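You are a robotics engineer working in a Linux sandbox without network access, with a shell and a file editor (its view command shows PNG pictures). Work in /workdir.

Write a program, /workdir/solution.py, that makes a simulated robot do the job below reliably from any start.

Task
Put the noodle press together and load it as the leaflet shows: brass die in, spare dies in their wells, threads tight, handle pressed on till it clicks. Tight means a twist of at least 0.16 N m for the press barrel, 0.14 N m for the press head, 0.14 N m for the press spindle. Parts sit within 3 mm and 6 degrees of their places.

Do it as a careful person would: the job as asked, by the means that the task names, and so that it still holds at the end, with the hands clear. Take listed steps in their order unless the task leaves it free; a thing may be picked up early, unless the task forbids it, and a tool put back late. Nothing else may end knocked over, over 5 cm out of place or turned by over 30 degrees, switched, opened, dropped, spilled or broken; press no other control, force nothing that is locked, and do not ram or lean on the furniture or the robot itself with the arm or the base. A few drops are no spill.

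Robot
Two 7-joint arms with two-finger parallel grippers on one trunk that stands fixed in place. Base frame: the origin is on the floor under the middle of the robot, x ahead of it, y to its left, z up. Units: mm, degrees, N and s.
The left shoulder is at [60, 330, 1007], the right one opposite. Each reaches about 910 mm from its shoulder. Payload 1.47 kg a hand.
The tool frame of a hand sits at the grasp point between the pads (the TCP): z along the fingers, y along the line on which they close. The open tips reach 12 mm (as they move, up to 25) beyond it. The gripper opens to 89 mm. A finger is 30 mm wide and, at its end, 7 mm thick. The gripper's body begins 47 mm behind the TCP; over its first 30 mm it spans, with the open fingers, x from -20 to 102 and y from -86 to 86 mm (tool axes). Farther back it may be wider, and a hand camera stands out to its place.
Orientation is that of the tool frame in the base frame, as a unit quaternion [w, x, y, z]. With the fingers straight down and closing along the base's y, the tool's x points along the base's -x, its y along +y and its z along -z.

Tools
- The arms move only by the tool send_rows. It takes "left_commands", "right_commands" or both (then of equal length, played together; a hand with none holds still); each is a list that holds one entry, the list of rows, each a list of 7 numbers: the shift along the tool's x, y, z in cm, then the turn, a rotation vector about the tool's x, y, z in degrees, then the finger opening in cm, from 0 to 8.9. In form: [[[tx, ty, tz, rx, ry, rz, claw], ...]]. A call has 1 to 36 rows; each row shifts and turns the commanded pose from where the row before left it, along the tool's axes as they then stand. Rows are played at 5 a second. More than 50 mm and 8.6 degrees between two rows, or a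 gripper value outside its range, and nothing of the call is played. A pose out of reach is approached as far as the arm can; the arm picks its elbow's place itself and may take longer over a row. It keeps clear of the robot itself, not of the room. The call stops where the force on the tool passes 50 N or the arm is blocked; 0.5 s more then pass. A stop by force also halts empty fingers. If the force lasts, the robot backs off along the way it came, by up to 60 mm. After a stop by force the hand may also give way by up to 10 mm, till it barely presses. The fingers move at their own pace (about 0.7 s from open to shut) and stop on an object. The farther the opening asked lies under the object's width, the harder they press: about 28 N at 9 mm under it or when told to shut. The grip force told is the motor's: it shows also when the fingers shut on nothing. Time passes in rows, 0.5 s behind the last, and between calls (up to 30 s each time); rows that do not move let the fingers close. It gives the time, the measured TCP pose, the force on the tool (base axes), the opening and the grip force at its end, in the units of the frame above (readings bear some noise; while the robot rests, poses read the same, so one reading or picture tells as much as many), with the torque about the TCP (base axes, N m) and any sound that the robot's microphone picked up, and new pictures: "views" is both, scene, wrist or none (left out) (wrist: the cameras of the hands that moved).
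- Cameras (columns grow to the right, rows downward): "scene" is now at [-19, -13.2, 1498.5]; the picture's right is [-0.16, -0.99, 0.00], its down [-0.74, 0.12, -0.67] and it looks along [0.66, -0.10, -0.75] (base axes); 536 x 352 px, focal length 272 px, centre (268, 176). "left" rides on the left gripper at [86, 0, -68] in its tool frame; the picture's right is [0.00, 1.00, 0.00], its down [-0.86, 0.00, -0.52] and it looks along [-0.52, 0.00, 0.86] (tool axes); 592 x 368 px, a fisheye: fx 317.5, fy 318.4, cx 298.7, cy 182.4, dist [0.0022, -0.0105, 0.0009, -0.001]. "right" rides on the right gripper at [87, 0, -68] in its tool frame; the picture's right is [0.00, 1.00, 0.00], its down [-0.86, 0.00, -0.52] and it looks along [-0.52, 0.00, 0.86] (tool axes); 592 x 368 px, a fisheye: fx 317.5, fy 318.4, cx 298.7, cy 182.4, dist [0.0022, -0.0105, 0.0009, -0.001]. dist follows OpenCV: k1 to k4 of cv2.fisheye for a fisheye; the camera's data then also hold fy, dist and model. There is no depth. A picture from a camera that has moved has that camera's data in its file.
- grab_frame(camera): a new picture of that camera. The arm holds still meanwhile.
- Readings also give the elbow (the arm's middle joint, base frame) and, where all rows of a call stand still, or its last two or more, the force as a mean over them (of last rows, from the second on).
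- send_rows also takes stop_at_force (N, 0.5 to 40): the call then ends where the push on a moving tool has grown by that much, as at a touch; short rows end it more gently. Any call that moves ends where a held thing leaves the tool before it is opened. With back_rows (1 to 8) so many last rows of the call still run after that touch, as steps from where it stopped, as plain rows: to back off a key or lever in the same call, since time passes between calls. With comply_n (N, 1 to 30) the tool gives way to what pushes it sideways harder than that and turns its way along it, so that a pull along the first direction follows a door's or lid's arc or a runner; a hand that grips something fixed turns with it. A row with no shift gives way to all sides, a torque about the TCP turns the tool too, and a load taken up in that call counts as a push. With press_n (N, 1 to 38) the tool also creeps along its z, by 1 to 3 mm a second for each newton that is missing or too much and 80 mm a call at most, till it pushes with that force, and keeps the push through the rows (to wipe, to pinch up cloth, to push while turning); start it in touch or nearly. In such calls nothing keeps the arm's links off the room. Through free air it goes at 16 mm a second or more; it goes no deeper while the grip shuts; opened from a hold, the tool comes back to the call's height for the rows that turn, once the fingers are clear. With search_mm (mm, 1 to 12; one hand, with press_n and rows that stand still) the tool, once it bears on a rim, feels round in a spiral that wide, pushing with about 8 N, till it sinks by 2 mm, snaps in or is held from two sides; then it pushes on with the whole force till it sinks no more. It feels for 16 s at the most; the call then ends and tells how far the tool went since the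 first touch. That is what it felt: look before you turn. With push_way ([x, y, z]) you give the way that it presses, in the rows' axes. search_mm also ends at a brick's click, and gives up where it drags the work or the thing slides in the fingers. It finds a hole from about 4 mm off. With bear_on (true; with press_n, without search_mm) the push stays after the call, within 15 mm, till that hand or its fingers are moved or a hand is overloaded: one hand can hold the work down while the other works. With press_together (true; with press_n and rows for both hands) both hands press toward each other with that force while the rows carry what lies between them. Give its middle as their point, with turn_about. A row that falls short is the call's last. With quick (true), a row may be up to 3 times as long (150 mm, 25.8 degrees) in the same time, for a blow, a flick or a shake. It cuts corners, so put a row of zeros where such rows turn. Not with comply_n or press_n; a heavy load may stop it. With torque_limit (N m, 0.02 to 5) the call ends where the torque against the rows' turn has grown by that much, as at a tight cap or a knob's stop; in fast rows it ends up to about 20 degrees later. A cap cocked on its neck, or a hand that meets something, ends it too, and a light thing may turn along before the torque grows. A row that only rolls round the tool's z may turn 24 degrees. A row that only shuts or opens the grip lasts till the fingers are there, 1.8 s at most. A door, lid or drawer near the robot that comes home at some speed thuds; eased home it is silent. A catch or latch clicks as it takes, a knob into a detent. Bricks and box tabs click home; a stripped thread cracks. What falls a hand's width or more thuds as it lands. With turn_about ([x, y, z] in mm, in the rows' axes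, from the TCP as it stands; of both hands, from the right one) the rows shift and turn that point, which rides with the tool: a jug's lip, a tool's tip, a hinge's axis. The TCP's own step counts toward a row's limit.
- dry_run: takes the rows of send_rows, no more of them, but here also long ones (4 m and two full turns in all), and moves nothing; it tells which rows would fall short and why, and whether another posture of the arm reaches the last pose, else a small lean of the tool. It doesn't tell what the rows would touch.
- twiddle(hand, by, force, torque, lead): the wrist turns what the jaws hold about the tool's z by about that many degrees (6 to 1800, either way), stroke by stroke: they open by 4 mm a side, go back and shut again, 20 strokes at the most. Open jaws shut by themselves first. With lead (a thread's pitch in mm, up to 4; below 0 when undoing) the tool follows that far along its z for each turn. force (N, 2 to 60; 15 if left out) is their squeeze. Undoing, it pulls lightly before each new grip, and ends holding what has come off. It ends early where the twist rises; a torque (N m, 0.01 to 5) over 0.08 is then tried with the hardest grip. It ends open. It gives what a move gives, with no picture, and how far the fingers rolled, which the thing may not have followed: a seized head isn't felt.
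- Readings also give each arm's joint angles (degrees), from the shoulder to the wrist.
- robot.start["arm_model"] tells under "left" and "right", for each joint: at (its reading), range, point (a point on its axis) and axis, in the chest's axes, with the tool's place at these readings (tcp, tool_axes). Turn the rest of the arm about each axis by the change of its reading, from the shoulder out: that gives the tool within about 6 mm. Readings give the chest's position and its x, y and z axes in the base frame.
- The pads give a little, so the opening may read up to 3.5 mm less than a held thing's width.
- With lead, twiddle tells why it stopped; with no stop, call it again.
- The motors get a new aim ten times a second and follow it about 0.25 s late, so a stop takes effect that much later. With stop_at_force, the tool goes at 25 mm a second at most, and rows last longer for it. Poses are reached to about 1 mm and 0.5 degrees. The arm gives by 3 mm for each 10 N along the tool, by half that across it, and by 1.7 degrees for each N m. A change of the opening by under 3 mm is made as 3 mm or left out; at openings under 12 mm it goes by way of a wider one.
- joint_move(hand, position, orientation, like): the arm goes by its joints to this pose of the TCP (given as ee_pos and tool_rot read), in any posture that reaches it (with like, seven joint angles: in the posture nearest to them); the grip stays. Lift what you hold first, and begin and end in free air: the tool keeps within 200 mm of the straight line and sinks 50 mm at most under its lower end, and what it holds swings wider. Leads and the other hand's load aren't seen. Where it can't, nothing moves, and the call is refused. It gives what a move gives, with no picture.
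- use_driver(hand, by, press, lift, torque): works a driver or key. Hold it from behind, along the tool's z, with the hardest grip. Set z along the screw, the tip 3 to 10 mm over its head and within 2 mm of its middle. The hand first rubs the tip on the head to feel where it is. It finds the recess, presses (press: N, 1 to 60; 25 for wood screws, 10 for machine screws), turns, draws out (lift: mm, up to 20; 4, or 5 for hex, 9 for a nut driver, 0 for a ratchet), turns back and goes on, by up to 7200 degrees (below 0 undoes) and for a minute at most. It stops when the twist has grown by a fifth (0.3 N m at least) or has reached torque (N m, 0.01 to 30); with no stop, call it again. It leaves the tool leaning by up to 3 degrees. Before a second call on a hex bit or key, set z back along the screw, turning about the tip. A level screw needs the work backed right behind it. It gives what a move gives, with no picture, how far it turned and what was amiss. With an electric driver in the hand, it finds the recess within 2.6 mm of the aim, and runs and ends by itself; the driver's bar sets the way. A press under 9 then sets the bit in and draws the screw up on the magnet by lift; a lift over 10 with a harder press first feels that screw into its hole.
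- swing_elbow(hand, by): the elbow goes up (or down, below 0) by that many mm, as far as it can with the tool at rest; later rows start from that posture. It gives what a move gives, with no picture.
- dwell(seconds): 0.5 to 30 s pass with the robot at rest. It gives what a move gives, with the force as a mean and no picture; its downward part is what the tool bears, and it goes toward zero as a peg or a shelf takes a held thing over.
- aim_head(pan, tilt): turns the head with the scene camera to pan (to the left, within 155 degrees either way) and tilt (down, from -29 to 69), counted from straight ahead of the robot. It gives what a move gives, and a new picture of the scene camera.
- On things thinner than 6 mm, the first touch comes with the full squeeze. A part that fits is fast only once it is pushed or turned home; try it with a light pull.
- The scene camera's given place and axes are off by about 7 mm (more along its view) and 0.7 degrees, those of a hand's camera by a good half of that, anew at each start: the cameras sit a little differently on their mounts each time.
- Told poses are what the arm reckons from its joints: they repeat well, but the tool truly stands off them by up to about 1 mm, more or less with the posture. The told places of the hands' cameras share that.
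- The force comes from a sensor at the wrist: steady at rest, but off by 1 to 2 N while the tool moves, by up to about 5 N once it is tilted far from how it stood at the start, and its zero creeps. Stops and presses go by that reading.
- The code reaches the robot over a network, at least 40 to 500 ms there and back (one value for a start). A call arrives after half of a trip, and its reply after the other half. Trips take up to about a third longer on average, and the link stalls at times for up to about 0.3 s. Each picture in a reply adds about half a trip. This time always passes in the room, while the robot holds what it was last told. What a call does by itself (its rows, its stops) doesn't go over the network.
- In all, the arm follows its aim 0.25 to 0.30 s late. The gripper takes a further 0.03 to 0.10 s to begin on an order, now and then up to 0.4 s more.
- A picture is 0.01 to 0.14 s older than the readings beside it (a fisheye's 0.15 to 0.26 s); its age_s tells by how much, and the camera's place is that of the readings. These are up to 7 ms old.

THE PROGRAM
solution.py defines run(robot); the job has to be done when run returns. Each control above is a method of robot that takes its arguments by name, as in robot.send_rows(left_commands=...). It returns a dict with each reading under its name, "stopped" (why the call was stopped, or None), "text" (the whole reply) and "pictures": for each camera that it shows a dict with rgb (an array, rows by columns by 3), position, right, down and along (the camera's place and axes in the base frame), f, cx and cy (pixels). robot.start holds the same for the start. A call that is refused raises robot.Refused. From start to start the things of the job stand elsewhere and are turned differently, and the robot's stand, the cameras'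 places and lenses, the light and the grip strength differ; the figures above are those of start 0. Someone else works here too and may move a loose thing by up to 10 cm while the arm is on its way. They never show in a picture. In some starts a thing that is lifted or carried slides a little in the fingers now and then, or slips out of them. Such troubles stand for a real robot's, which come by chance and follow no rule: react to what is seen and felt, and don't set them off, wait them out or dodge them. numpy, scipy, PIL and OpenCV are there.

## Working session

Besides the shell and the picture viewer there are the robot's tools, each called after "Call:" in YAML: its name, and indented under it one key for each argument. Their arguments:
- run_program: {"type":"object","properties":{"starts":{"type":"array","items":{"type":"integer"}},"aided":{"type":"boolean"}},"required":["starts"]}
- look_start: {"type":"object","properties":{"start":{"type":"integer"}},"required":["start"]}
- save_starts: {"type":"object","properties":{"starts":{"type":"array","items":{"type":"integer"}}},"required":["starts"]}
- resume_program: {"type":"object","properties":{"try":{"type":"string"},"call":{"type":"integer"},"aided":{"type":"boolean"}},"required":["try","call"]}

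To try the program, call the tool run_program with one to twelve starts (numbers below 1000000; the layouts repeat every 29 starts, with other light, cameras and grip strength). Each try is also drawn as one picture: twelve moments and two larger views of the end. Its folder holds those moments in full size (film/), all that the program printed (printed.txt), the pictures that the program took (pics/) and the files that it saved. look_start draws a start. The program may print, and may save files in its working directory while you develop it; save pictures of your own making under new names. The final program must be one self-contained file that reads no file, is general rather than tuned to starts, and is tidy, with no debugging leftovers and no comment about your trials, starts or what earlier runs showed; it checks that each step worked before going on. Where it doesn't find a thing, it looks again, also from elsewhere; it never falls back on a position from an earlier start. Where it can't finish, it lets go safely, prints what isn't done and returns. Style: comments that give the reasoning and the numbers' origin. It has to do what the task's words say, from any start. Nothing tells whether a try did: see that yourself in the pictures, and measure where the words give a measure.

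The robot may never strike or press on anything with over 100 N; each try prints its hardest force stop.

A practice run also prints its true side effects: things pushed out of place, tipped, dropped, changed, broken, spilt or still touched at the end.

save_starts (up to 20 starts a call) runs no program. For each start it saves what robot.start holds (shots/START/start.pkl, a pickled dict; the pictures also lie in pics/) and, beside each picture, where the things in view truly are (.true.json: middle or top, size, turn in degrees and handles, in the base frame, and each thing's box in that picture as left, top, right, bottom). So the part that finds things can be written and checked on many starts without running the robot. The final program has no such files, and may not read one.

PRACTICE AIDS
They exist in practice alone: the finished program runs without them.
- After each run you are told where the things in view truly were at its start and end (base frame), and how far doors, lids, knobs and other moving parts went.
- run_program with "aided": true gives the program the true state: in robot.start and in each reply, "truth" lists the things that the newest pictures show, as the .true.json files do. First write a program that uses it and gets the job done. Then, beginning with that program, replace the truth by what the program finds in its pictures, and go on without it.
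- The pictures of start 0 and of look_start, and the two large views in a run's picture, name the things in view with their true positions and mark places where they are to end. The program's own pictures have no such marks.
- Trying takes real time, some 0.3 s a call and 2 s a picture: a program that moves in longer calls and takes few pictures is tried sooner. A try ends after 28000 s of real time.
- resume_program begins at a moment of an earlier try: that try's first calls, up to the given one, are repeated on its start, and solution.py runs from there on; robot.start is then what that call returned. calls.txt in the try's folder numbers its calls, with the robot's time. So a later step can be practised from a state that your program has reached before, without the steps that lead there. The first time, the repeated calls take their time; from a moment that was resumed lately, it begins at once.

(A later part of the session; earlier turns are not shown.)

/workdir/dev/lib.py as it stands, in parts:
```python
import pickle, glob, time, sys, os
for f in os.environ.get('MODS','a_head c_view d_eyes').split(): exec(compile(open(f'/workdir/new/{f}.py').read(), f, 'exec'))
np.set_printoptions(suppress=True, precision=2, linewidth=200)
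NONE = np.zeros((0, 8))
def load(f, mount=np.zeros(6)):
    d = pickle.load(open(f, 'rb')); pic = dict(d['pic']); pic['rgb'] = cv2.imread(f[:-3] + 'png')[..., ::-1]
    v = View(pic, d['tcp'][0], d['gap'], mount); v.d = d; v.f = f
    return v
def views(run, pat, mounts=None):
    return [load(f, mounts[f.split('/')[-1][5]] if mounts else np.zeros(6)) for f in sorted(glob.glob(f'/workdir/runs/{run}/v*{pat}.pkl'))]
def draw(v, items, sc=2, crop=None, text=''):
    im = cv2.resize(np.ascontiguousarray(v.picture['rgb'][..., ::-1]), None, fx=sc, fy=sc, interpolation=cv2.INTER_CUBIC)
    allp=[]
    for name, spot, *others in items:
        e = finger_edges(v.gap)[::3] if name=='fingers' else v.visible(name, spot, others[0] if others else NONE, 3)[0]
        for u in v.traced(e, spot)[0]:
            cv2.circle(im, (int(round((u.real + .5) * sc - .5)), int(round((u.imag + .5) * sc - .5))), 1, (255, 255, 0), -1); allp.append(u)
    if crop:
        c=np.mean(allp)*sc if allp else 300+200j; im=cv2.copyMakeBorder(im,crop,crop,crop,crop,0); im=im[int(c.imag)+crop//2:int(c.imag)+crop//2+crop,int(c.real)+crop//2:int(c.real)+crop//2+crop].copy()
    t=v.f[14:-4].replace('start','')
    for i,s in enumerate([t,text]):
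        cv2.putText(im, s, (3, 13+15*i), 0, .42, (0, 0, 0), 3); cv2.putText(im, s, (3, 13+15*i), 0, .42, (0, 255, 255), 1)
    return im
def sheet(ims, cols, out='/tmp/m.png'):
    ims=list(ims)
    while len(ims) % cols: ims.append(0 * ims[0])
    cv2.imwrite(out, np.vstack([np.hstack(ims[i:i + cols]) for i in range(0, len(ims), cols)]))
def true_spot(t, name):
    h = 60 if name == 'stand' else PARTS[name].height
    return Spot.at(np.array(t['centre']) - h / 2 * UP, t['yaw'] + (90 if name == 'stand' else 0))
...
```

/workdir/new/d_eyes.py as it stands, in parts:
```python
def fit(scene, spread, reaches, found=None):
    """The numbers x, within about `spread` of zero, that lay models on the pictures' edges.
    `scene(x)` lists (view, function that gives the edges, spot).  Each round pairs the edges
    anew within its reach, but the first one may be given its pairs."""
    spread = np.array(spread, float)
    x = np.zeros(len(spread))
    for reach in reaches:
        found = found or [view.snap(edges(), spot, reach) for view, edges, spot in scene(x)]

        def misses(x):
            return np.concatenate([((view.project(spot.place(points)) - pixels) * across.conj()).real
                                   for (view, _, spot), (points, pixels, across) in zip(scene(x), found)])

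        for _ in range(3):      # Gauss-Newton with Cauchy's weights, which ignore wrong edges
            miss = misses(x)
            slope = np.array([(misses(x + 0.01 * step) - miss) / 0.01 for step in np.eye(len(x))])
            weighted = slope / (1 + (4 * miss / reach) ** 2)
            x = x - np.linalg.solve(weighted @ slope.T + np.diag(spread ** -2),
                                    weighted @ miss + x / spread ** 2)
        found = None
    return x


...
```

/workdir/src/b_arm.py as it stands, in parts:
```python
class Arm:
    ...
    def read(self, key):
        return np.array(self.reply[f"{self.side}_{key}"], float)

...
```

View /tmp/m.png

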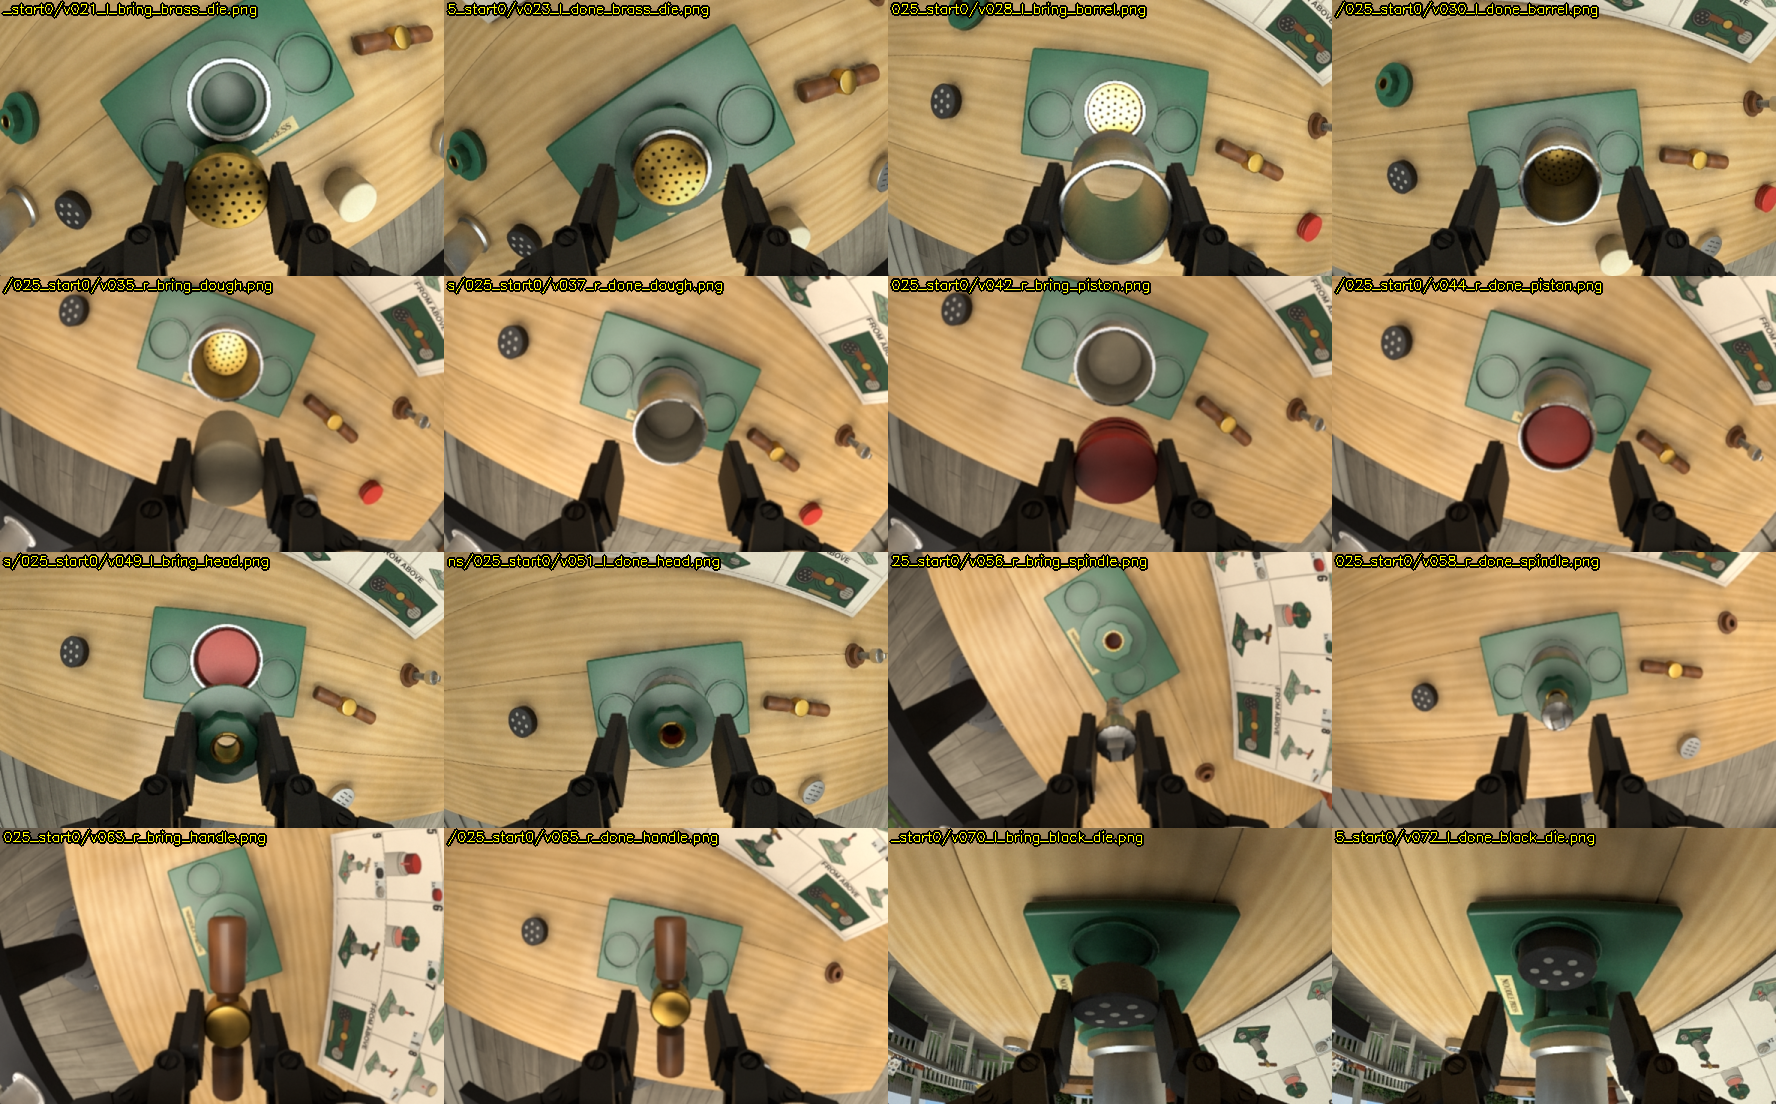

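```bash
cd /workdir; cat > new/a_head.py <<'EOF'
"""Assemble and load the noodle press in the order of its leaflet.

1 stand, 2 brass die, 3 barrel, 4 dough, 5 piston, 6 head, 7 spindle, 8 handle,
9 spare dies (seen from the label: black in the left well, silver in the right).

Every place is measured by laying a model of the thing over the edges in the hand cameras'
pictures; the cameras are first calibrated on the fingers and the stand.  Units are mm,
degrees, N and N m.  Heights count from the table top.
"""
from dataclasses import dataclass
from itertools import product
from typing import NamedTuple

import cv2
import numpy as np
from scipy.sparse import coo_matrix
from scipy.sparse.csgraph import dijkstra
from scipy.spatial.transform import Rotation

UP = np.array([0.0, 0.0, 1.0])


class Trouble(Exception):
    """A step did not go as it should; it may be tried again."""


# ---------------------------------------------------------------- geometry

def unit(angle):
    return np.array([np.cos(np.radians(angle)), np.sin(np.radians(angle)), 0.0])


def bearing(v):
    return np.degrees(np.arctan2(v[..., 1], v[..., 0]))


def wrap(angle, period=360):
    return (angle + period / 2) % period - period / 2


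def turned(rotvec):
    return Rotation.from_rotvec(rotvec, degrees=True).as_matrix()


def rotvec(matrix):
    return Rotation.from_matrix(matrix).as_rotvec(degrees=True)


def lattice(*axes):
    """All combinations of these values, one to a row."""
    return np.stack(np.meshgrid(*axes, indexing="ij"), -1).reshape(-1, len(axes))


def spaced(first, last, step):
    """From `first` (left out) to `last` in even steps of at most `step`."""
    return np.linspace(first, last, int(np.ceil(abs(last - first) / step - 1e-6)) + 1)[1:]


def tool(heading, lean):
    """Tool axes with a level closing line: the camera's side points to `heading`, and the
    fingertips are swung from straight down toward that side by `lean`."""
    ahead, c, s = unit(heading), np.cos(np.radians(lean)), np.sin(np.radians(lean))
    return np.column_stack([c * ahead + s * UP, unit(heading - 90), s * ahead - c * UP])


def tip(gap):
    """How far the fingertips reach beyond the TCP; they swing on parallel links."""
    return np.interp(gap, [0, 22, 36, 46, 56, 70, 89], [24.7, 25, 24.5, 23.6, 22, 18.7, 12.3])


class Pose(NamedTuple):
    """Where a tool is."""
    p: np.ndarray
    heading: float
    lean: float

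    @property
    def axes(self):
        return tool(self.heading, self.lean)

    def moved(self, shift):
        return self._replace(p=self.p + shift)

    def toward(self, other, share):
        return Pose(*(a + (b - a) * share for a, b in zip(self, other)))


class Spot(NamedTuple):
    """Where a thing is: the middle of its foot, and its own axes as columns."""
    foot: np.ndarray
    axes: np.ndarray

    @classmethod
    def at(cls, foot, way=0.0, tilt=0.0):
        """Its x points to `way`, and its top is tipped toward there by `tilt`."""
        return cls(np.asarray(foot, float), turned(way * UP) @ turned((0, tilt, 0)))

    @property
    def way(self):
        return bearing(self.axes[:, 1]) - 90

    @property
    def tilt(self):
        return np.degrees(np.arccos(np.clip(self.axes[2, 2], -1, 1)))

    def place(self, points):
        return self.foot + np.asarray(points) @ self.axes.T

    def local(self, points):
        return (points - self.foot) @ self.axes

    def moved(self, shift):
        return self._replace(foot=self.foot + shift)

    def tubes(self, shape):
        tubes = shape.tubes.copy()
        tubes[:, :6] = self.place(tubes[:, :6].reshape(-1, 3)).reshape(-1, 6)
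        return tubes


def tube(outer, low, high, inner=0.0, x=0.0, y=0.0):
    """An upright tube as a row of: one end, the other end, outer and inner radius."""
    return [x, y, low, x, y, high, outer, inner]


def extent(tubes, way):
    """How far these tubes reach along a direction."""
    axis = tubes[:, 3:6] - tubes[:, :3]
    across = np.linalg.norm(np.cross(axis, way), axis=1) / np.linalg.norm(axis, axis=1)
    return (np.maximum(tubes[:, :3] @ way, tubes[:, 3:6] @ way) + tubes[:, 6] * across).max()


# ---------------------------------------------------------------- the press and its parts

@dataclass(frozen=True)
class Part:
    height: float
    width: float        # between the pads
    band: tuple         # the heights between which it has that width
    low: float          # at the press no finger may reach below this height over its foot
    rim: float          # height of the opening that its foot enters
    rest: float         # height of its foot when the hand has put it in
    home: float         # height of its foot in the finished press
    lies: tuple         # the tilts at which it can lie when it has fallen
    pitch: float = 0    # of its right-hand thread
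    tight: float = 0    # twist that the task asks for


# In the leaflet's order.  `low` keeps the fingers off the rim that the part enters, off the
# head's disc and off the spindle's holder.  Dough and piston slide the last way by themselves.
PARTS = {
    "brass die": Part(18, 46, (0, 18), 6, 60, 55, 52, (90,)),
    "barrel": Part(90, 54, (11, 90), 52, 60, 58, 52, (94, 180), pitch=3, tight=0.16),
    "dough": Part(44, 43, (0, 44), 24, 142, 121, 70, (90,)),
    "piston": Part(24, 46, (0, 24), 11, 142, 133, 114, (90,)),
    "head": Part(32, 34, (14, 32), 15.5, 142, 139, 133, (90, 130, 180), pitch=3, tight=0.14),
    "spindle": Part(76, 22, (49, 64), 40, 166, 158, 138, (84,), pitch=4, tight=0.14),
    "handle": Part(20, 26, (0, 20), 3, 214, 203, 202, ()),
    "black die": Part(18, 46, (0, 18), 6, 15, 13, 13, (90,)),
    "silver die": Part(18, 46, (0, 18), 6, 15, 13, 13, (90,)),
}
# In the stand's own axes: x away from the label's side, y to the left.
WELLS = {"black die": (-11.8, 69.9), "silver die": (-11.8, -69.9)}
PLATE = (61.6, 101.5, 10.8)     # half depth, half length, height
LABEL = (-51.0, 7.0, 38.3)      # middle, half depth, half length
LEAFLET = (210.0, 265.0, 20.0)  # half width, height, and how far its front leans back


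class Shape(NamedTuple):
    tubes: np.ndarray
    plate: bool = False


# The edges as the cameras see them; chamfers take up to 2 mm off the true sizes.
SHAPES = {name: Shape(np.array(tubes, float), name == "stand") for name, tubes in {
    "stand": [tube(39.3, 45, 51.3, 18.5), tube(26.9, 51.3, 59.5, 24.1),
              *(tube(25.6, 13.6, 14.1, 0, *well) for well in WELLS.values())],
    "holder": [tube(20.5, 0, 3.4), tube(14.3, 3.4, 17, 6)],
    "brass die": [tube(22.2, 0, 17.3)],
    "silver die": [tube(22.2, 0, 17.3)],
    "black die": [tube(22.7, 0, 16.1)],
    "barrel": [tube(32, 0, 10.4, 28), tube(26.3, 10.4, 88.5, 23.8)],
    "dough": [tube(20.8, 0, 42)],
    "piston": [tube(22.6, 0, 22)],
    "head": [tube(30.8, 0, 12.5), tube(15.7, 12.5, 30.6), tube(8.8, 30.6, 31, 6.4)],
    "spindle": [tube(5.5, 0, 49), tube(10.6, 49, 62.9), tube(4.4, 62.9, 74.2)],
    "handle": [tube(12.5, 0, 19), *([s * 18.8, 0, 10, s * 54.3, 0, 10, 9.4, 0] for s in (-1, 1))],
}.items()}

# How a thing looks from above: the share of its edges that shows clearly, and its brightness,
# greenness and blueness as logarithms against the table's wood.
LOOKS = {
    "holder": (0.70, -0.66, -0.12, -0.06),
    "brass die": (0.78, -0.06, 0.01, -0.26),
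    "silver die": (0.80, 0.38, 0.18, 0.51),
    "black die": (0.88, -0.57, 0.15, 0.46),
    "barrel": (0.64, -0.32, 0.02, 0.07),
    "dough": (0.72, 0.26, 0.13, 0.31),
    "piston": (0.90, -0.24, -0.60, -0.38),
    "head": (0.78, -0.87, 0.38, 0.32),
    "spindle": (0.45, -0.30, 0.09, 0.26),
    "handle": (0.58, -0.36, -0.12, -0.17),
}


class Hold(NamedTuple):
    """How a part sits in the hand: it is upright when the tool leans by `lean`, the middle of
    its foot is at `foot` in tool axes, and its x is turned by `skew` from the heading."""
    name: str
    lean: float
    foot: np.ndarray
    skew: float = 0.0

    def pose(self, foot, heading, tilt=0.0):
        """The tool's pose that has the foot at `foot` and the top tipped toward the heading."""
        return Pose(foot - tool(heading, self.lean - tilt) @ self.foot, heading, self.lean - tilt)

    def spot(self, hand):
        """The part's spot, from the tool's."""
        return Spot(hand.place(self.foot), hand.axes @ tool(0, self.lean).T @ turned(self.skew * UP))

    def measured(self, hand, spot):
        """The hold that has the part at `spot`; the jaws centre it between them."""
        axes = hand.axes.T @ spot.axes
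        lean = self.lean + wrap(np.degrees(np.arctan2(axes[0, 2], -axes[2, 2])) - self.lean)
        skew = bearing(tool(0, lean) @ axes[:, 0]) if self.name == "handle" else 0.0
        return Hold(self.name, lean, hand.local(spot.foot) * (1, 0, 1), wrap(skew, 180))


class Bench:
    """What is known of the table: the things on it, and how far the press has grown."""

    def __init__(self):
        self.table = 735.0      # only a first guess; the calibration measures it
        self.stand = None
        self.leaflet = None     # the middle of its lower front edge, with x pointing behind it
        self.loose = {}         # the spots of what lies about
        self.done = {}          # the spots of the parts that are in, in the stand's axes

    def target(self, name, height):
        return self.stand.place((*WELLS.get(name, (0, 0)), height))

    def press(self):
        """The stand with all that is screwed to it."""
        return Shape(np.vstack([SHAPES["stand"].tubes] + [
            spot.tubes(SHAPES[name]) for name, spot in self.done.items() if PARTS[name].pitch]), True)

    def tubes(self, *skip):
        """All that is round, but for the things named."""
        tubes = [np.zeros((0, 8))]
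        tubes += [spot.tubes(SHAPES[name]) for name, spot in self.loose.items() if name not in skip]
        if self.stand is not None:
            tubes += [self.stand.tubes(Shape(spot.tubes(SHAPES[name])))
                      for name, spot in self.done.items() if not PARTS[name].pitch]
            if "stand" not in skip:
                tubes.append(self.stand.tubes(self.press()))
        return np.vstack(tubes)

    def floor(self, point):
        """The height of what a thing at this point lies on."""
        on_plate = (np.abs(self.stand.local(point))[:2] < PLATE[:2]).all()
        return self.table + on_plate * (PLATE[2] + 1)

    def room(self, points, *skip):
        """The distance from each point to the nearest thing on the table, up to 120 mm."""
        room = np.full(len(points), 120.0)
        tubes = self.tubes(*skip)
        if self.stand is not None:
            tubes = np.vstack([tubes, self.stand.tubes(Shape(np.array([tube(40, 0, 45)])))])    # its legs
            beyond = np.abs(self.stand.local(points)) - PLATE - UP
            room = np.minimum(room, np.linalg.norm(np.maximum(beyond, 0), axis=1) + np.minimum(beyond.max(1), 0))
        for row in tubes:
            middle, half = (row[:3] + row[3:6]) / 2, np.linalg.norm(row[3:6] - row[:3]) / 2
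            axis, offset = (row[3:6] - middle) / half, points - middle
            along = offset @ axis
            beside = np.sqrt(np.abs(np.einsum("ij,ij->i", offset, offset) - along * along)) - row[6] - 0.5
            over = np.abs(along) - half - 1
            room = np.minimum(room, np.where(np.minimum(beside, over) > 0, np.hypot(beside, over),
                                             np.maximum(beside, over)))
        if self.leaflet is not None:
            (x, y, z), (half, height, slope) = self.leaflet.local(points).T, LEAFLET
            front = z * np.sin(np.radians(slope)) - x * np.cos(np.radians(slope))
            room = np.minimum(room, np.max([front, np.abs(y) - half - 10, z - height], axis=0))
        return room
EOF
cat > new/c_view.py <<'EOF'


# ---------------------------------------------------------------- pictures

def hidden(points, eye, tubes):
    """Which points have one of these tubes between them and the eye."""
    length = np.linalg.norm(tubes[:, 3:6] - tubes[:, :3], axis=1)
    axis = (tubes[:, 3:6] - tubes[:, :3]) / length[:, None]
    start, ray = points[:, None] - tubes[:, :3], (eye - points)[:, None]
    h, dh = (start * axis).sum(2), (ray * axis).sum(2) + 1e-9
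    start, ray = start - h[..., None] * axis, ray - dh[..., None] * axis
    # The tubes are shrunk by 0.2 mm, so that they do not hide their own edges.
    first, last = np.sort(np.clip([(0.2 - h) / dh, (length - 0.2 - h) / dh], 0, 1), axis=0)
    a, b, c = (ray * ray).sum(2) + 1e-9, (start * ray).sum(2), (start * start).sum(2)
    near, enter, leave = (np.sqrt(np.abs(c + 2 * b * t + a * t * t))
                          for t in (np.clip(-b / a, first, last), first, last))
    solid = (tubes[:, 7] == 0) | (np.maximum(enter, leave) > tubes[:, 7] + 0.2)
    return ((last > first) & (near < tubes[:, 6] - 0.2) & solid).any(1)


def dotted(a, b, spacing):
    """Points along a line, each with the line's direction."""
    a, b = np.array(a, float), np.array(b, float)
    length = np.linalg.norm(b - a)
    count = max(1, int(length / spacing))
    share = (np.arange(count)[:, None] + 0.5) / count
    return np.hstack([a + (b - a) * share, np.tile((b - a) / length, (count, 1))])


def outline(shape, eye, spacing):
    """The edges that a shape shows to `eye`, all in its own axes: points with their directions."""
    edges = []
    for *ends, outer, inner in shape.tubes:
        a, b = np.reshape(ends, (2, 3))
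        axis = (b - a) / np.linalg.norm(b - a)
        front = eye - a - (eye - a) @ axis * axis + 1e-9
        distance = np.linalg.norm(front)
        front = front / distance
        side = np.cross(axis, front)
        for end, radius in product((a, b), (outer, inner)):
            angle = np.linspace(0, 2 * np.pi, int(2 * np.pi * radius / spacing), endpoint=False)
            c, s = np.cos(angle)[:, None], np.sin(angle)[:, None]
            edges.append(np.hstack([end + radius * (c * front + s * side), c * side - s * front]))
        if distance > outer:
            c = outer / distance
            for s in (-1, 1):
                flank = outer * (c * front + s * np.sqrt(1 - c * c) * side)
                edges.append(dotted(a + flank, b + flank, spacing))
    if shape.plate:
        square = np.array([(1, 1), (-1, 1), (-1, -1), (1, -1), (1, 1)])
        plate, label = square * PLATE[:2], square * LABEL[1:] + (LABEL[0], 0)
        for a, b in zip(plate, plate[1:]):
            # A side that faces the eye ends at its lower edge, which is a little off the table.
            z = 2.5 if (eye[:2] - a) @ (a + b) > 0 else PLATE[2]
            edges.append(dotted((*a, z), (*b, z), spacing))
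        edges += [dotted((*a, PLATE[2] + 0.5), (*b, PLATE[2] + 0.5), spacing)
                  for a, b in zip(label, label[1:])]
    edges = np.vstack(edges)
    return edges[~hidden(edges[:, :3], eye, shape.tubes)]


def finger_edges(gap):
    """The edges of both fingers that the hand's camera sees against the table, in tool axes."""
    lines = [((-14.1, -0.2, -33), (-14.1, -0.2, -3)), ((-12, -0.2, -1.4), (12, -0.2, -1.4)),
             ((15, 3, -1.3), (15, 6, -1.3)), ((15, 7.2, -2), (15, 7.2, -15)),
             ((15, 9.7, -20), (15, 9.7, -35))]
    ends = np.array(lines) + (0, gap / 2, tip(gap))
    return np.vstack([dotted(*(pair * (1, s, 1)), 0.7) for pair in ends for s in (-1, 1)])


class View:
    """A picture of a hand's camera."""
    # Where the camera is told to sit in tool axes, and its right, down and along as columns.
    SEAT = np.array([86.3, 0, -67.4])
    AXES = np.array([[0, -0.8557, -0.5175], [1, 0, 0], [0, -0.5175, 0.8557]])
    # Brightness and two colour contrasts: brass and dough differ from wood more in hue.
    CHANNELS = np.array([[1 / 3, 1 / 3, 1 / 3], [1.2, -1.2, 0], [0.4, 0.4, -0.8]], np.float32)

    def __init__(self, picture, tcp, gap, mount):
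        self.picture, self.gap = picture, gap
        self.told = np.column_stack([picture[key] for key in ("right", "down", "along")])
        self.hand = Spot(tcp, self.told @ self.AXES.T)
        self.rgb = picture["rgb"].astype(np.float32)
        self.wood = np.median(self.rgb[:240:4, 60:-60:4].reshape(-1, 3), axis=0)
        self.sharp = cv2.GaussianBlur(self.rgb @ self.CHANNELS.T, (0, 0), 0.7)
        self.mounted(mount)

    def mounted(self, mount):
        """Set the camera's shift and turn against its told seat."""
        self.eye = self.hand.place(self.SEAT) + self.told @ mount[:3]
        self.frame = self.told @ turned(mount[3:])
        self.kept = {}

    def project(self, points):
        """Pixels as complex numbers, by the fisheye model of OpenCV."""
        lens = self.picture
        x, y, z = np.moveaxis((points - self.eye) @ self.frame, -1, 0)
        r = np.hypot(x, y) + 1e-9
        angle = np.arctan2(r, z)
        bent = angle * np.polyval([*lens["dist"][::-1], 1], np.minimum(angle, 1.3) ** 2) / r
        return lens["cx"] + lens["f"] * bent * x + 1j * (lens["cy"] + lens["fy"] * bent * y)

    @staticmethod
    def sample(image, pixels):
        pixels = np.atleast_2d(pixels)
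        return cv2.remap(image, np.float32(pixels.real), np.float32(pixels.imag), cv2.INTER_LINEAR)

    def free(self):
        """1 in the picture, 0 on the fingers and their links."""
        if "free" not in self.kept:
            self.kept["free"] = free = np.ones(self.rgb.shape[:2], np.float32)
            boxes = [(16, (-1, 8), (-18, 0)), (16, (-1, 11), (-42, -16)),
                     (17, (2, 22), (-58, -38)), (17, (4, 45), (-85, -56))]
            for (x, ys, zs), s in product(boxes, (-1, 1)):
                corners = (lattice((-x, x), ys, zs) + (0, self.gap / 2, tip(self.gap))) * (1, s, 1)
                pixels = self.project(self.hand.place(corners))
                cv2.fillConvexPoly(free, cv2.convexHull(np.int32(np.c_[pixels.real, pixels.imag])), 0)
        return self.kept["free"]

    def tints(self, points):
        """Brightness, greenness and blueness at these points, as logarithms against the wood that
        fills most of the picture: that takes out light and colour cast.  Unseen ones are masked."""
        pixels = self.project(points)
        tints = np.log((self.sample(self.rgb, pixels) + 15) / (self.wood + 15))
        tints = tints @ np.array([[1 / 3, -1, -1], [1 / 3, 1, 0], [1 / 3, 0, 1]])
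        return np.ma.array(tints, mask=np.dstack([self.sample(self.free(), pixels) < 0.99] * 3))

    def field(self, blur, masked):
        """For each pixel the direction of its edge, as a doubled angle whose size goes to 1 from
        a contrast of about a tenth on; then a 1 to count the pixel."""
        if (blur, masked) not in self.kept:
            smooth = cv2.GaussianBlur(self.sharp, (0, 0), blur)
            dy, dx = np.gradient(smooth, axis=(0, 1))
            faint = 0.04 * (smooth[..., 0] + 30) / np.hypot(blur, 1)
            square = ((dx + 1j * dy) ** 2).sum(2) / ((dx * dx + dy * dy).sum(2) + faint ** 2)
            field = np.float32(np.dstack([square.real, square.imag, np.ones(square.shape)]))
            self.kept[blur, masked] = field * self.free()[..., None] if masked else field
        return self.kept[blur, masked]

    def traced(self, edges, spot):
        """The pixels of these edge points, and the directions across the edges there."""
        pixels = self.project(spot.place(edges[:, :3]))
        along = self.project(spot.place(edges[:, :3] + 0.1 * edges[:, 3:])) - pixels
        return pixels, 1j * along / (np.abs(along) + 1e-9)

    def agreement(self, edges, spot, shifts, blur, masked):
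        """For each shift of a thing: the summed agreement of the picture's edge directions with
        these edges (1 along, -1 across), and how many of them are in sight."""
        pixels, across = self.traced(edges, spot)
        world = spot.place(edges[:, :3])
        # Exact for the edges' middle, and to first order for the others against it.
        middle = world.mean(0)
        slope = np.array([self.project(world + step) - pixels for step in np.eye(3)])
        common = self.project(middle + shifts) - self.project(middle)
        found = self.sample(self.field(blur, masked),
                            pixels + common[:, None] + shifts @ (slope - slope.mean(1)[:, None]))
        double = np.complex64(across ** 2)
        return found[..., 0] @ double.real + found[..., 1] @ double.imag, found[..., 2].sum(1)

    def visible(self, shape, spot, others, spacing, fingers=True):
        """The edges of a thing that neither the tubes `others` nor the fingers hide, and how
        many there would be without them.  What is between the fingers is in front of them."""
        edges = outline(shape, spot.local(self.eye), spacing)
        world = spot.place(edges[:, :3])
        seen = ~hidden(world, self.eye, others)
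        if fingers:
            pixels, free = self.project(world), self.free()
            between = np.abs(self.hand.local(world)[:, 1]) < self.gap / 2 + 1
            seen &= np.where(between, self.sample(np.ones_like(free), pixels)[0], self.sample(free, pixels)[0]) > 0.99
        return edges[seen], len(edges)

    def snap(self, edges, spot, reach):
        """For each edge point the strongest edge of the picture within `reach` pixels across it:
        the points that have one, its pixels and the directions across."""
        pixels, across = self.traced(edges, spot)
        if not len(edges):
            return edges[:, :3], pixels, across
        steps = np.arange(-reach - 1, reach + 1.01, 0.5)
        profile = sum(self.sample(self.sharp, pixels[:, None] + (steps + 1j * aside) * across[:, None])
                      for aside in (-1.2, 0, 1.2)) / 3
        strength = np.linalg.norm(np.gradient(profile, axis=1), axis=2)
        strength /= profile[..., 0].mean(1, keepdims=True) + 30
        peak = np.zeros(strength.shape, bool)
        peak[:, 1:-1] = (strength[:, 1:-1] >= strength[:, :-2]) & (strength[:, 1:-1] > strength[:, 2:])
        # All clear edges count alike, so that the nearest of them is taken.
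        weight = peak * np.minimum(strength, 0.08) * np.exp(-0.5 * (steps / (0.7 * reach)) ** 2)
        best = np.clip(weight.argmax(1), 1, len(steps) - 2)
        a, b, c = (strength[np.arange(len(best)), best + k] for k in (-1, 0, 1))
        offset = steps[best] + 0.25 * (a - c) / np.minimum(a - 2 * b + c, -1e-9)
        good = (weight.max(1) > 0) & (b > 0.012)    # above the wood's grain
        return edges[good, :3], (pixels + offset * across)[good], across[good]


def fit(scene, spread, reaches, found=None):
    """The numbers x, within about `spread` of zero, that lay models on the pictures' edges.
    `scene(x)` lists (view, function that gives the edges, spot).  Each round pairs the edges
    anew within its reach, but the first one may be given its pairs."""
    spread = np.array(spread, float)
    x = np.zeros(len(spread))
    for reach in reaches:
        found = found or [view.snap(edges(), spot, reach) for view, edges, spot in scene(x)]

        def misses(x):
            return np.concatenate([((view.project(spot.place(points)) - pixels) * across.conj()).real
                                   for (view, _, spot), (points, pixels, across) in zip(scene(x), found)])

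        for _ in range(3):      # Gauss-Newton with Cauchy's weights, which ignore wrong pairs
            miss = misses(x)
            slope = np.array([(misses(x + 0.01 * step) - miss) / 0.01 for step in np.eye(len(x))])
            weighted = slope / (1 + (4 * miss / reach) ** 2)
            x = x - np.linalg.solve(weighted @ slope.T + np.diag(spread ** -2),
                                    weighted @ miss + x / spread ** 2)
        found = None
    return x


class Sight(NamedTuple):
    """A shape, the pictures that it is sought in, and the tubes that may hide it."""
    shape: Shape
    views: list
    others: np.ndarray

    def likeness(self, spot):
        """How well the pictures show it there (up to 1), and how many pictures' worth of it is in
        sight.  The 0.15 keeps a mere sliver from scoring."""
        total = count = 0.0
        for view in self.views:
            edges, whole = view.visible(self.shape, spot, self.others, 2.0)
            if len(edges):
                total += view.agreement(edges, spot, np.zeros((1, 3)), 1.0, False)[0][0] / whole
                count += len(edges) / whole
        return total / (count + 0.15), count

    def search(self, spots, shifts):
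        """The best of these spots, each tried with all these shifts, and its rough likeness."""
        total, count = np.zeros((2, len(spots), len(shifts)))
        wide = np.abs(shifts).max() > 20    # then the fingers hide other edges at each shift
        for (i, spot), view in product(enumerate(spots), self.views):
            edges, whole = view.visible(self.shape, spot, self.others[:0] if wide else self.others, 3.5, not wide)
            if len(edges):
                agree, seen = view.agreement(edges, spot, shifts, 1.5, wide)
                total[i] += agree / whole
                count[i] += seen / whole
        scores = total / (count + 0.15)
        i, j = np.unravel_index(scores.argmax(), scores.shape)
        return spots[i].moved(shifts[j]), scores[i, j]

    def refine(self, spot, spread, basis=np.eye(3)):
        """The spot, fitted by shifts along and turns about the columns of `basis`; `spread` tells
        how far each of these six is to be expected."""
        free, middle = np.flatnonzero(spread), self.shape.tubes[:, [2, 5]].mean() * UP

        def placed(x):
            step = np.zeros(6)
            step[free] = x
            axes = turned(basis @ step[3:]) @ spot.axes
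            return Spot(spot.place(middle) + basis @ step[:3] - axes @ middle, axes)

        def scene(x):
            at = placed(x)
            return [(view, lambda view=view: view.visible(self.shape, at, self.others, 1.5)[0], at)
                    for view in self.views]

        return placed(fit(scene, np.array(spread)[free], (4, 2.5, 2)))

    def track(self, spot, span, spread, basis=np.eye(3)):
        """Search within `span` along the first two columns of `basis`, then refine."""
        steps = np.arange(-span, span + 0.1, 1.0)
        return self.refine(self.search([spot], lattice(steps, steps, [0]) @ basis.T)[0], spread, basis)

    def tint(self, spot):
        """Its colour.  Points inside it lie within its outline from any side, and the median over
        the pictures takes out the glare on its top."""
        cloud = lattice(np.linspace(0.25, 0.75, 3), *[np.linspace(-0.45, 0.45, 5)] * 2)
        points = np.vstack([t[:3] + cloud[:, :1] * (t[3:6] - t[:3])
                            + t[6] * cloud[:, 1:] @ np.linalg.svd([t[3:6] - t[:3]])[2][1:]
                            for t in spot.tubes(self.shape)])
        each = np.ma.stack([np.ma.median(view.tints(points)[0], axis=0) for view in self.views])
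        return np.ma.median(each, axis=0).filled(0)
EOF
cd dev; python3 - <<'EOF'
s=open('lib.py').read()
s=s.replace("'a_head c_view d_eyes'","'a_head c_view'").replace("v.visible(name, spot","v.visible(SHAPES[name] if isinstance(name,str) else name, spot").replace("if name=='fingers'","if isinstance(name,str) and name=='fingers'")
open('lib.py','w').write(s)
EOF
cat > t8.py <<'EOF'
from lib import *
M=pickle.load(open('mounts.pkl','rb'))
ims=[]
for run in ['025_start0','025_start18','016_start0','025_start21']:
  for v in views(run,'_bring_*',{s:M[run,s] for s in 'lr'})+views(run,'_done_*',{s:M[run,s] for s in 'lr'}):
    kind,_,name=v.d['tag'].partition(' ')
    if name not in v.d['truth']: continue
    b=Bench(); K=v.d['known']; b.stand=true_spot(K['stand'],'stand')
    for n in PARTS:
        if n in v.d['done']: b.done[n]=Spot.at((*WELLS.get(n,(0,0)),PARTS[n].home))
        elif n!=name: b.loose[n]=true_spot(K[n],n)
    T=true_spot(v.d['truth'][name],name)
    S=Sight(b.press(),[v],np.vstack([b.tubes('stand'),T.tubes(SHAPES[name])]))
    st=S.track(b.stand.moved((2,-2,1)),6,[3,3,2,0,0,1]); e=st.foot-b.stand.foot
    out=f'{run[4:]:8s}{kind:6s}{name:11s} stand {e} {S.likeness(st)[0]:.2f} '
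    if kind=='bring':
        B=v.hand.axes[:,[0,2,1]]; P=Sight(SHAPES[name],[v],NONE)
        for sp in ([3,3,0,0,0,0],[3,3,0,0,0,3]):
            sp=list(sp)
            if name=='handle': T=P.refine(T,[0,0,0,0,0,5])
            h=P.track(T.moved((1.5,0,-1.5)),8,sp,B); d=h.foot-T.foot
            out+=f'| rel {d-e} {h.tilt:.1f} {P.likeness(h)[0]:.2f} '
        ims.append(draw(v,[(name,h),(b.press(),st,S.others)],1))
    else:
        b.stand=st; P=Sight(SHAPES[name],[v],b.tubes())
        h0=Spot(b.target(name,PARTS[name].home),T.axes)
        h,_=P.search([h0],lattice([-1,0,1],[-1,0,1],np.arange(-6,20,1.)))
        h=P.refine(h,[.3,.3,3,0,0,3*(name=='handle')])
        out+=f'| off {h.foot-h0.foot} true {T.foot-h0.foot+e} {np.round(P.likeness(h),2)}'
    print(out)
sheet(ims[:12],3)
EOF
python3 t8.py
```

```text
start0  bring brass die   stand [-0.84 -0.71  0.63] 0.70 | rel [2.55 0.57 1.59] 0.0 0.49 | rel [2.98 0.31 2.1 ] 1.8 0.49 
start0  bring barrel      stand [-0.54 -0.49 -0.41] 0.62 | rel [ 0.01  0.16 -1.22] 0.0 0.51 | rel [ 0.07  0.17 -1.28] 0.2 0.52 
start0  bring dough       stand [0.13 0.87 0.26] 0.65 | rel [-1.51 -2.05 -3.41] 0.0 0.48 | rel [-1.55 -2.07 -3.31] 0.1 0.48 
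start0  bring piston      stand [-0.12  1.05  0.14] 0.64 | rel [-3.53 -3.12 -5.72] 0.0 0.63 | rel [-3.29 -3.03 -5.5 ] 0.4 0.64 
start0  bring head        stand [-0.84 -0.89  0.57] 0.61 | rel [ 0.02  0.5  -1.57] 0.0 0.63 | rel [-0.04  0.49 -1.55] 0.2 0.63 
start0  bring spindle     stand [0.18 0.84 1.04] 0.60 | rel [-0.45 -4.17 -7.42] 0.0 0.16 | rel [-0.16 -3.62 -7.62] 0.6 0.17 
start0  bring handle      stand [0.27 1.05 0.74] 0.56 | rel [ 1.2  -1.15 -2.3 ] 0.0 0.41 | rel [ 1.32 -0.73 -1.57] 0.4 0.42 
start0  bring black die   stand [-0.9   1.91 -0.35] 0.50 | rel [2.34 0.16 2.41] 0.0 0.45 | rel [ 2.44 -3.25  0.91] 1.1 0.44 
start0  done  brass die   stand [-0.68 -0.31 -0.28] 0.68 | off [ 1.95 -0.23  2.04] true [0. 1. 0.] [0.77 0.83]
start0  done  barrel      stand [-0.44 -0.53 -0.03] 0.50 | off [-0.15 -0.09  0.81] true [0. 0. 0.] [0.64 1.  ]
start0  done  dough       stand [0.37 0.99 1.38] 0.60 | off [ 0.11  0.97 -3.36] true [2. 1. 0.] [0.41 0.27]
start0  done  piston      stand [0.25 0.9  1.28] 0.61 | off [0.91 1.28 8.6 ] true [1. 0. 0.] [0.76 0.7 ]
start0  done  head        stand [-0.17 -0.41 -0.04] 0.52 | off [-0.17 -0.22  0.79] true [0. 0. 1.] [0.66 0.93]
start0  done  spindle     stand [1.39 0.9  0.05] 0.50 | off [-0.9  -0.12  1.31] true [0. 0. 0.] [0.37 0.76]
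start0  done  handle      stand [1.48 1.31 1.21] 0.48 | off [-0.47 -0.3   0.88] true [0. 0. 1.] [0.68 1.  ]
start0  done  black die   stand [-1.15  1.76 -0.17] 0.55 | off [ 0.7  -0.86  1.56] true [0.48 0.6  0.  ] [0.67 1.  ]
start18 bring brass die   stand [ 0.18  0.18 -0.36] 0.71 | rel [-0.39  0.84 -0.21] 0.0 0.60 | rel [-0.31  0.8  -0.12] 0.3 0.60 
start18 bring barrel      stand [ 0.1   0.16 -0.03] 0.58 | rel [-0.04 -0.95 -2.88] 0.0 0.65 | rel [-0.01 -0.93 -2.82] 0.0 0.65 
start18 bring dough       stand [ 0.11  0.32 -0.  ] 0.66 | rel [-1.53 -1.67 -5.2 ] 0.0 0.33 | rel [-2.09 -1.93 -7.65] 0.9 0.36 
start18 bring piston      stand [-0.09  0.21 -0.03] 0.63 | rel [-0.71 -1.28 -1.99] 0.0 0.66 | rel [-1.28 -1.54 -2.36] 1.6 0.67 
start18 bring head        stand [-0.45  0.09  0.04] 0.65 | rel [ 0.39 -0.34  0.9 ] 0.0 0.64 | rel [ 0.43 -0.33  0.87] 0.2 0.64 
start18 bring spindle     stand [-0.01 -0.16  0.12] 0.61 | rel [ 0.75 -7.82 -9.02] 0.0 0.19 | rel [ 0.76 -7.68 -8.79] 0.0 0.19 
start18 bring handle      stand [ 0.32 -0.63  0.98] 0.55 | rel [ 1.11  0.33 -1.07] 0.0 0.23 | rel [ 1.13  0.44 -1.  ] 0.2 0.23 
start18 done  brass die   stand [-0.16 -0.04 -0.12] 0.67 | off [ 1.22 -1.04  2.61] true [0. 0. 0.] [0.76 0.84]
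start18 done  barrel      stand [0.1  0.16 0.62] 0.57 | off [-0.06 -0.01 -0.91] true [0. 0. 0.] [0.71 0.92]
start18 done  dough       stand [0.1  0.18 0.95] 0.62 | off [ 1.24  0.58 -0.69] true [ 1. -1.  0.] [0.38 0.28]
start18 done  piston      stand [0.21 0.37 0.39] 0.62 | off [1.28 1.05 9.98] true [0. 1. 0.] [0.78 0.72]
start18 done  head        stand [0.2  0.37 0.3 ] 0.55 | off [ 0.44 -0.37  0.91] true [0. 0. 1.] [0.65 0.97]
start18 done  spindle     stand [0.23 0.38 0.69] 0.56 | off [ 0.97 -0.14  0.33] true [0. 0. 0.] [0.46 0.74]
start18 done  handle      stand [0.36 0.31 0.88] 0.50 | off [-1.56  2.13  2.98] true [-1.  3.  7.] [0.43 0.95]
start21 bring brass die   stand [ 0.02 -0.05 -0.28] 0.70 | rel [ 0.84 -0.21 -0.02] 0.0 0.62 | rel [-0.04 -0.56 -1.03] 2.0 0.62 
start21 bring barrel      stand [ 0.66 -1.04  0.42] 0.59 | rel [-1.02  0.66 -1.87] 0.0 0.69 | rel [-1.11  0.64 -1.89] 0.1 0.69 
start21 bring dough       stand [0.71 0.11 0.15] 0.64 | rel [-0.3  -0.55 -1.14] 0.0 0.35 | rel [-0.36 -0.57 -1.1 ] 0.2 0.35 
start21 done  brass die   stand [ 0.42 -0.31 -0.22] 0.67 | off [ 1.68 -0.07  2.27] true [ 0. -1.  0.] [0.77 0.84]
start21 done  barrel      stand [ 0.87 -0.72  0.01] 0.56 | off [ 0.08  0.21 -4.98] true [0. 0. 0.] [0.69 0.86]
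start21 done  dough       stand [ 0.39 -0.04  0.14] 0.59 | off [1.17 0.1  3.64] true [ 0. -1.  0.] [0.53 0.43]
```

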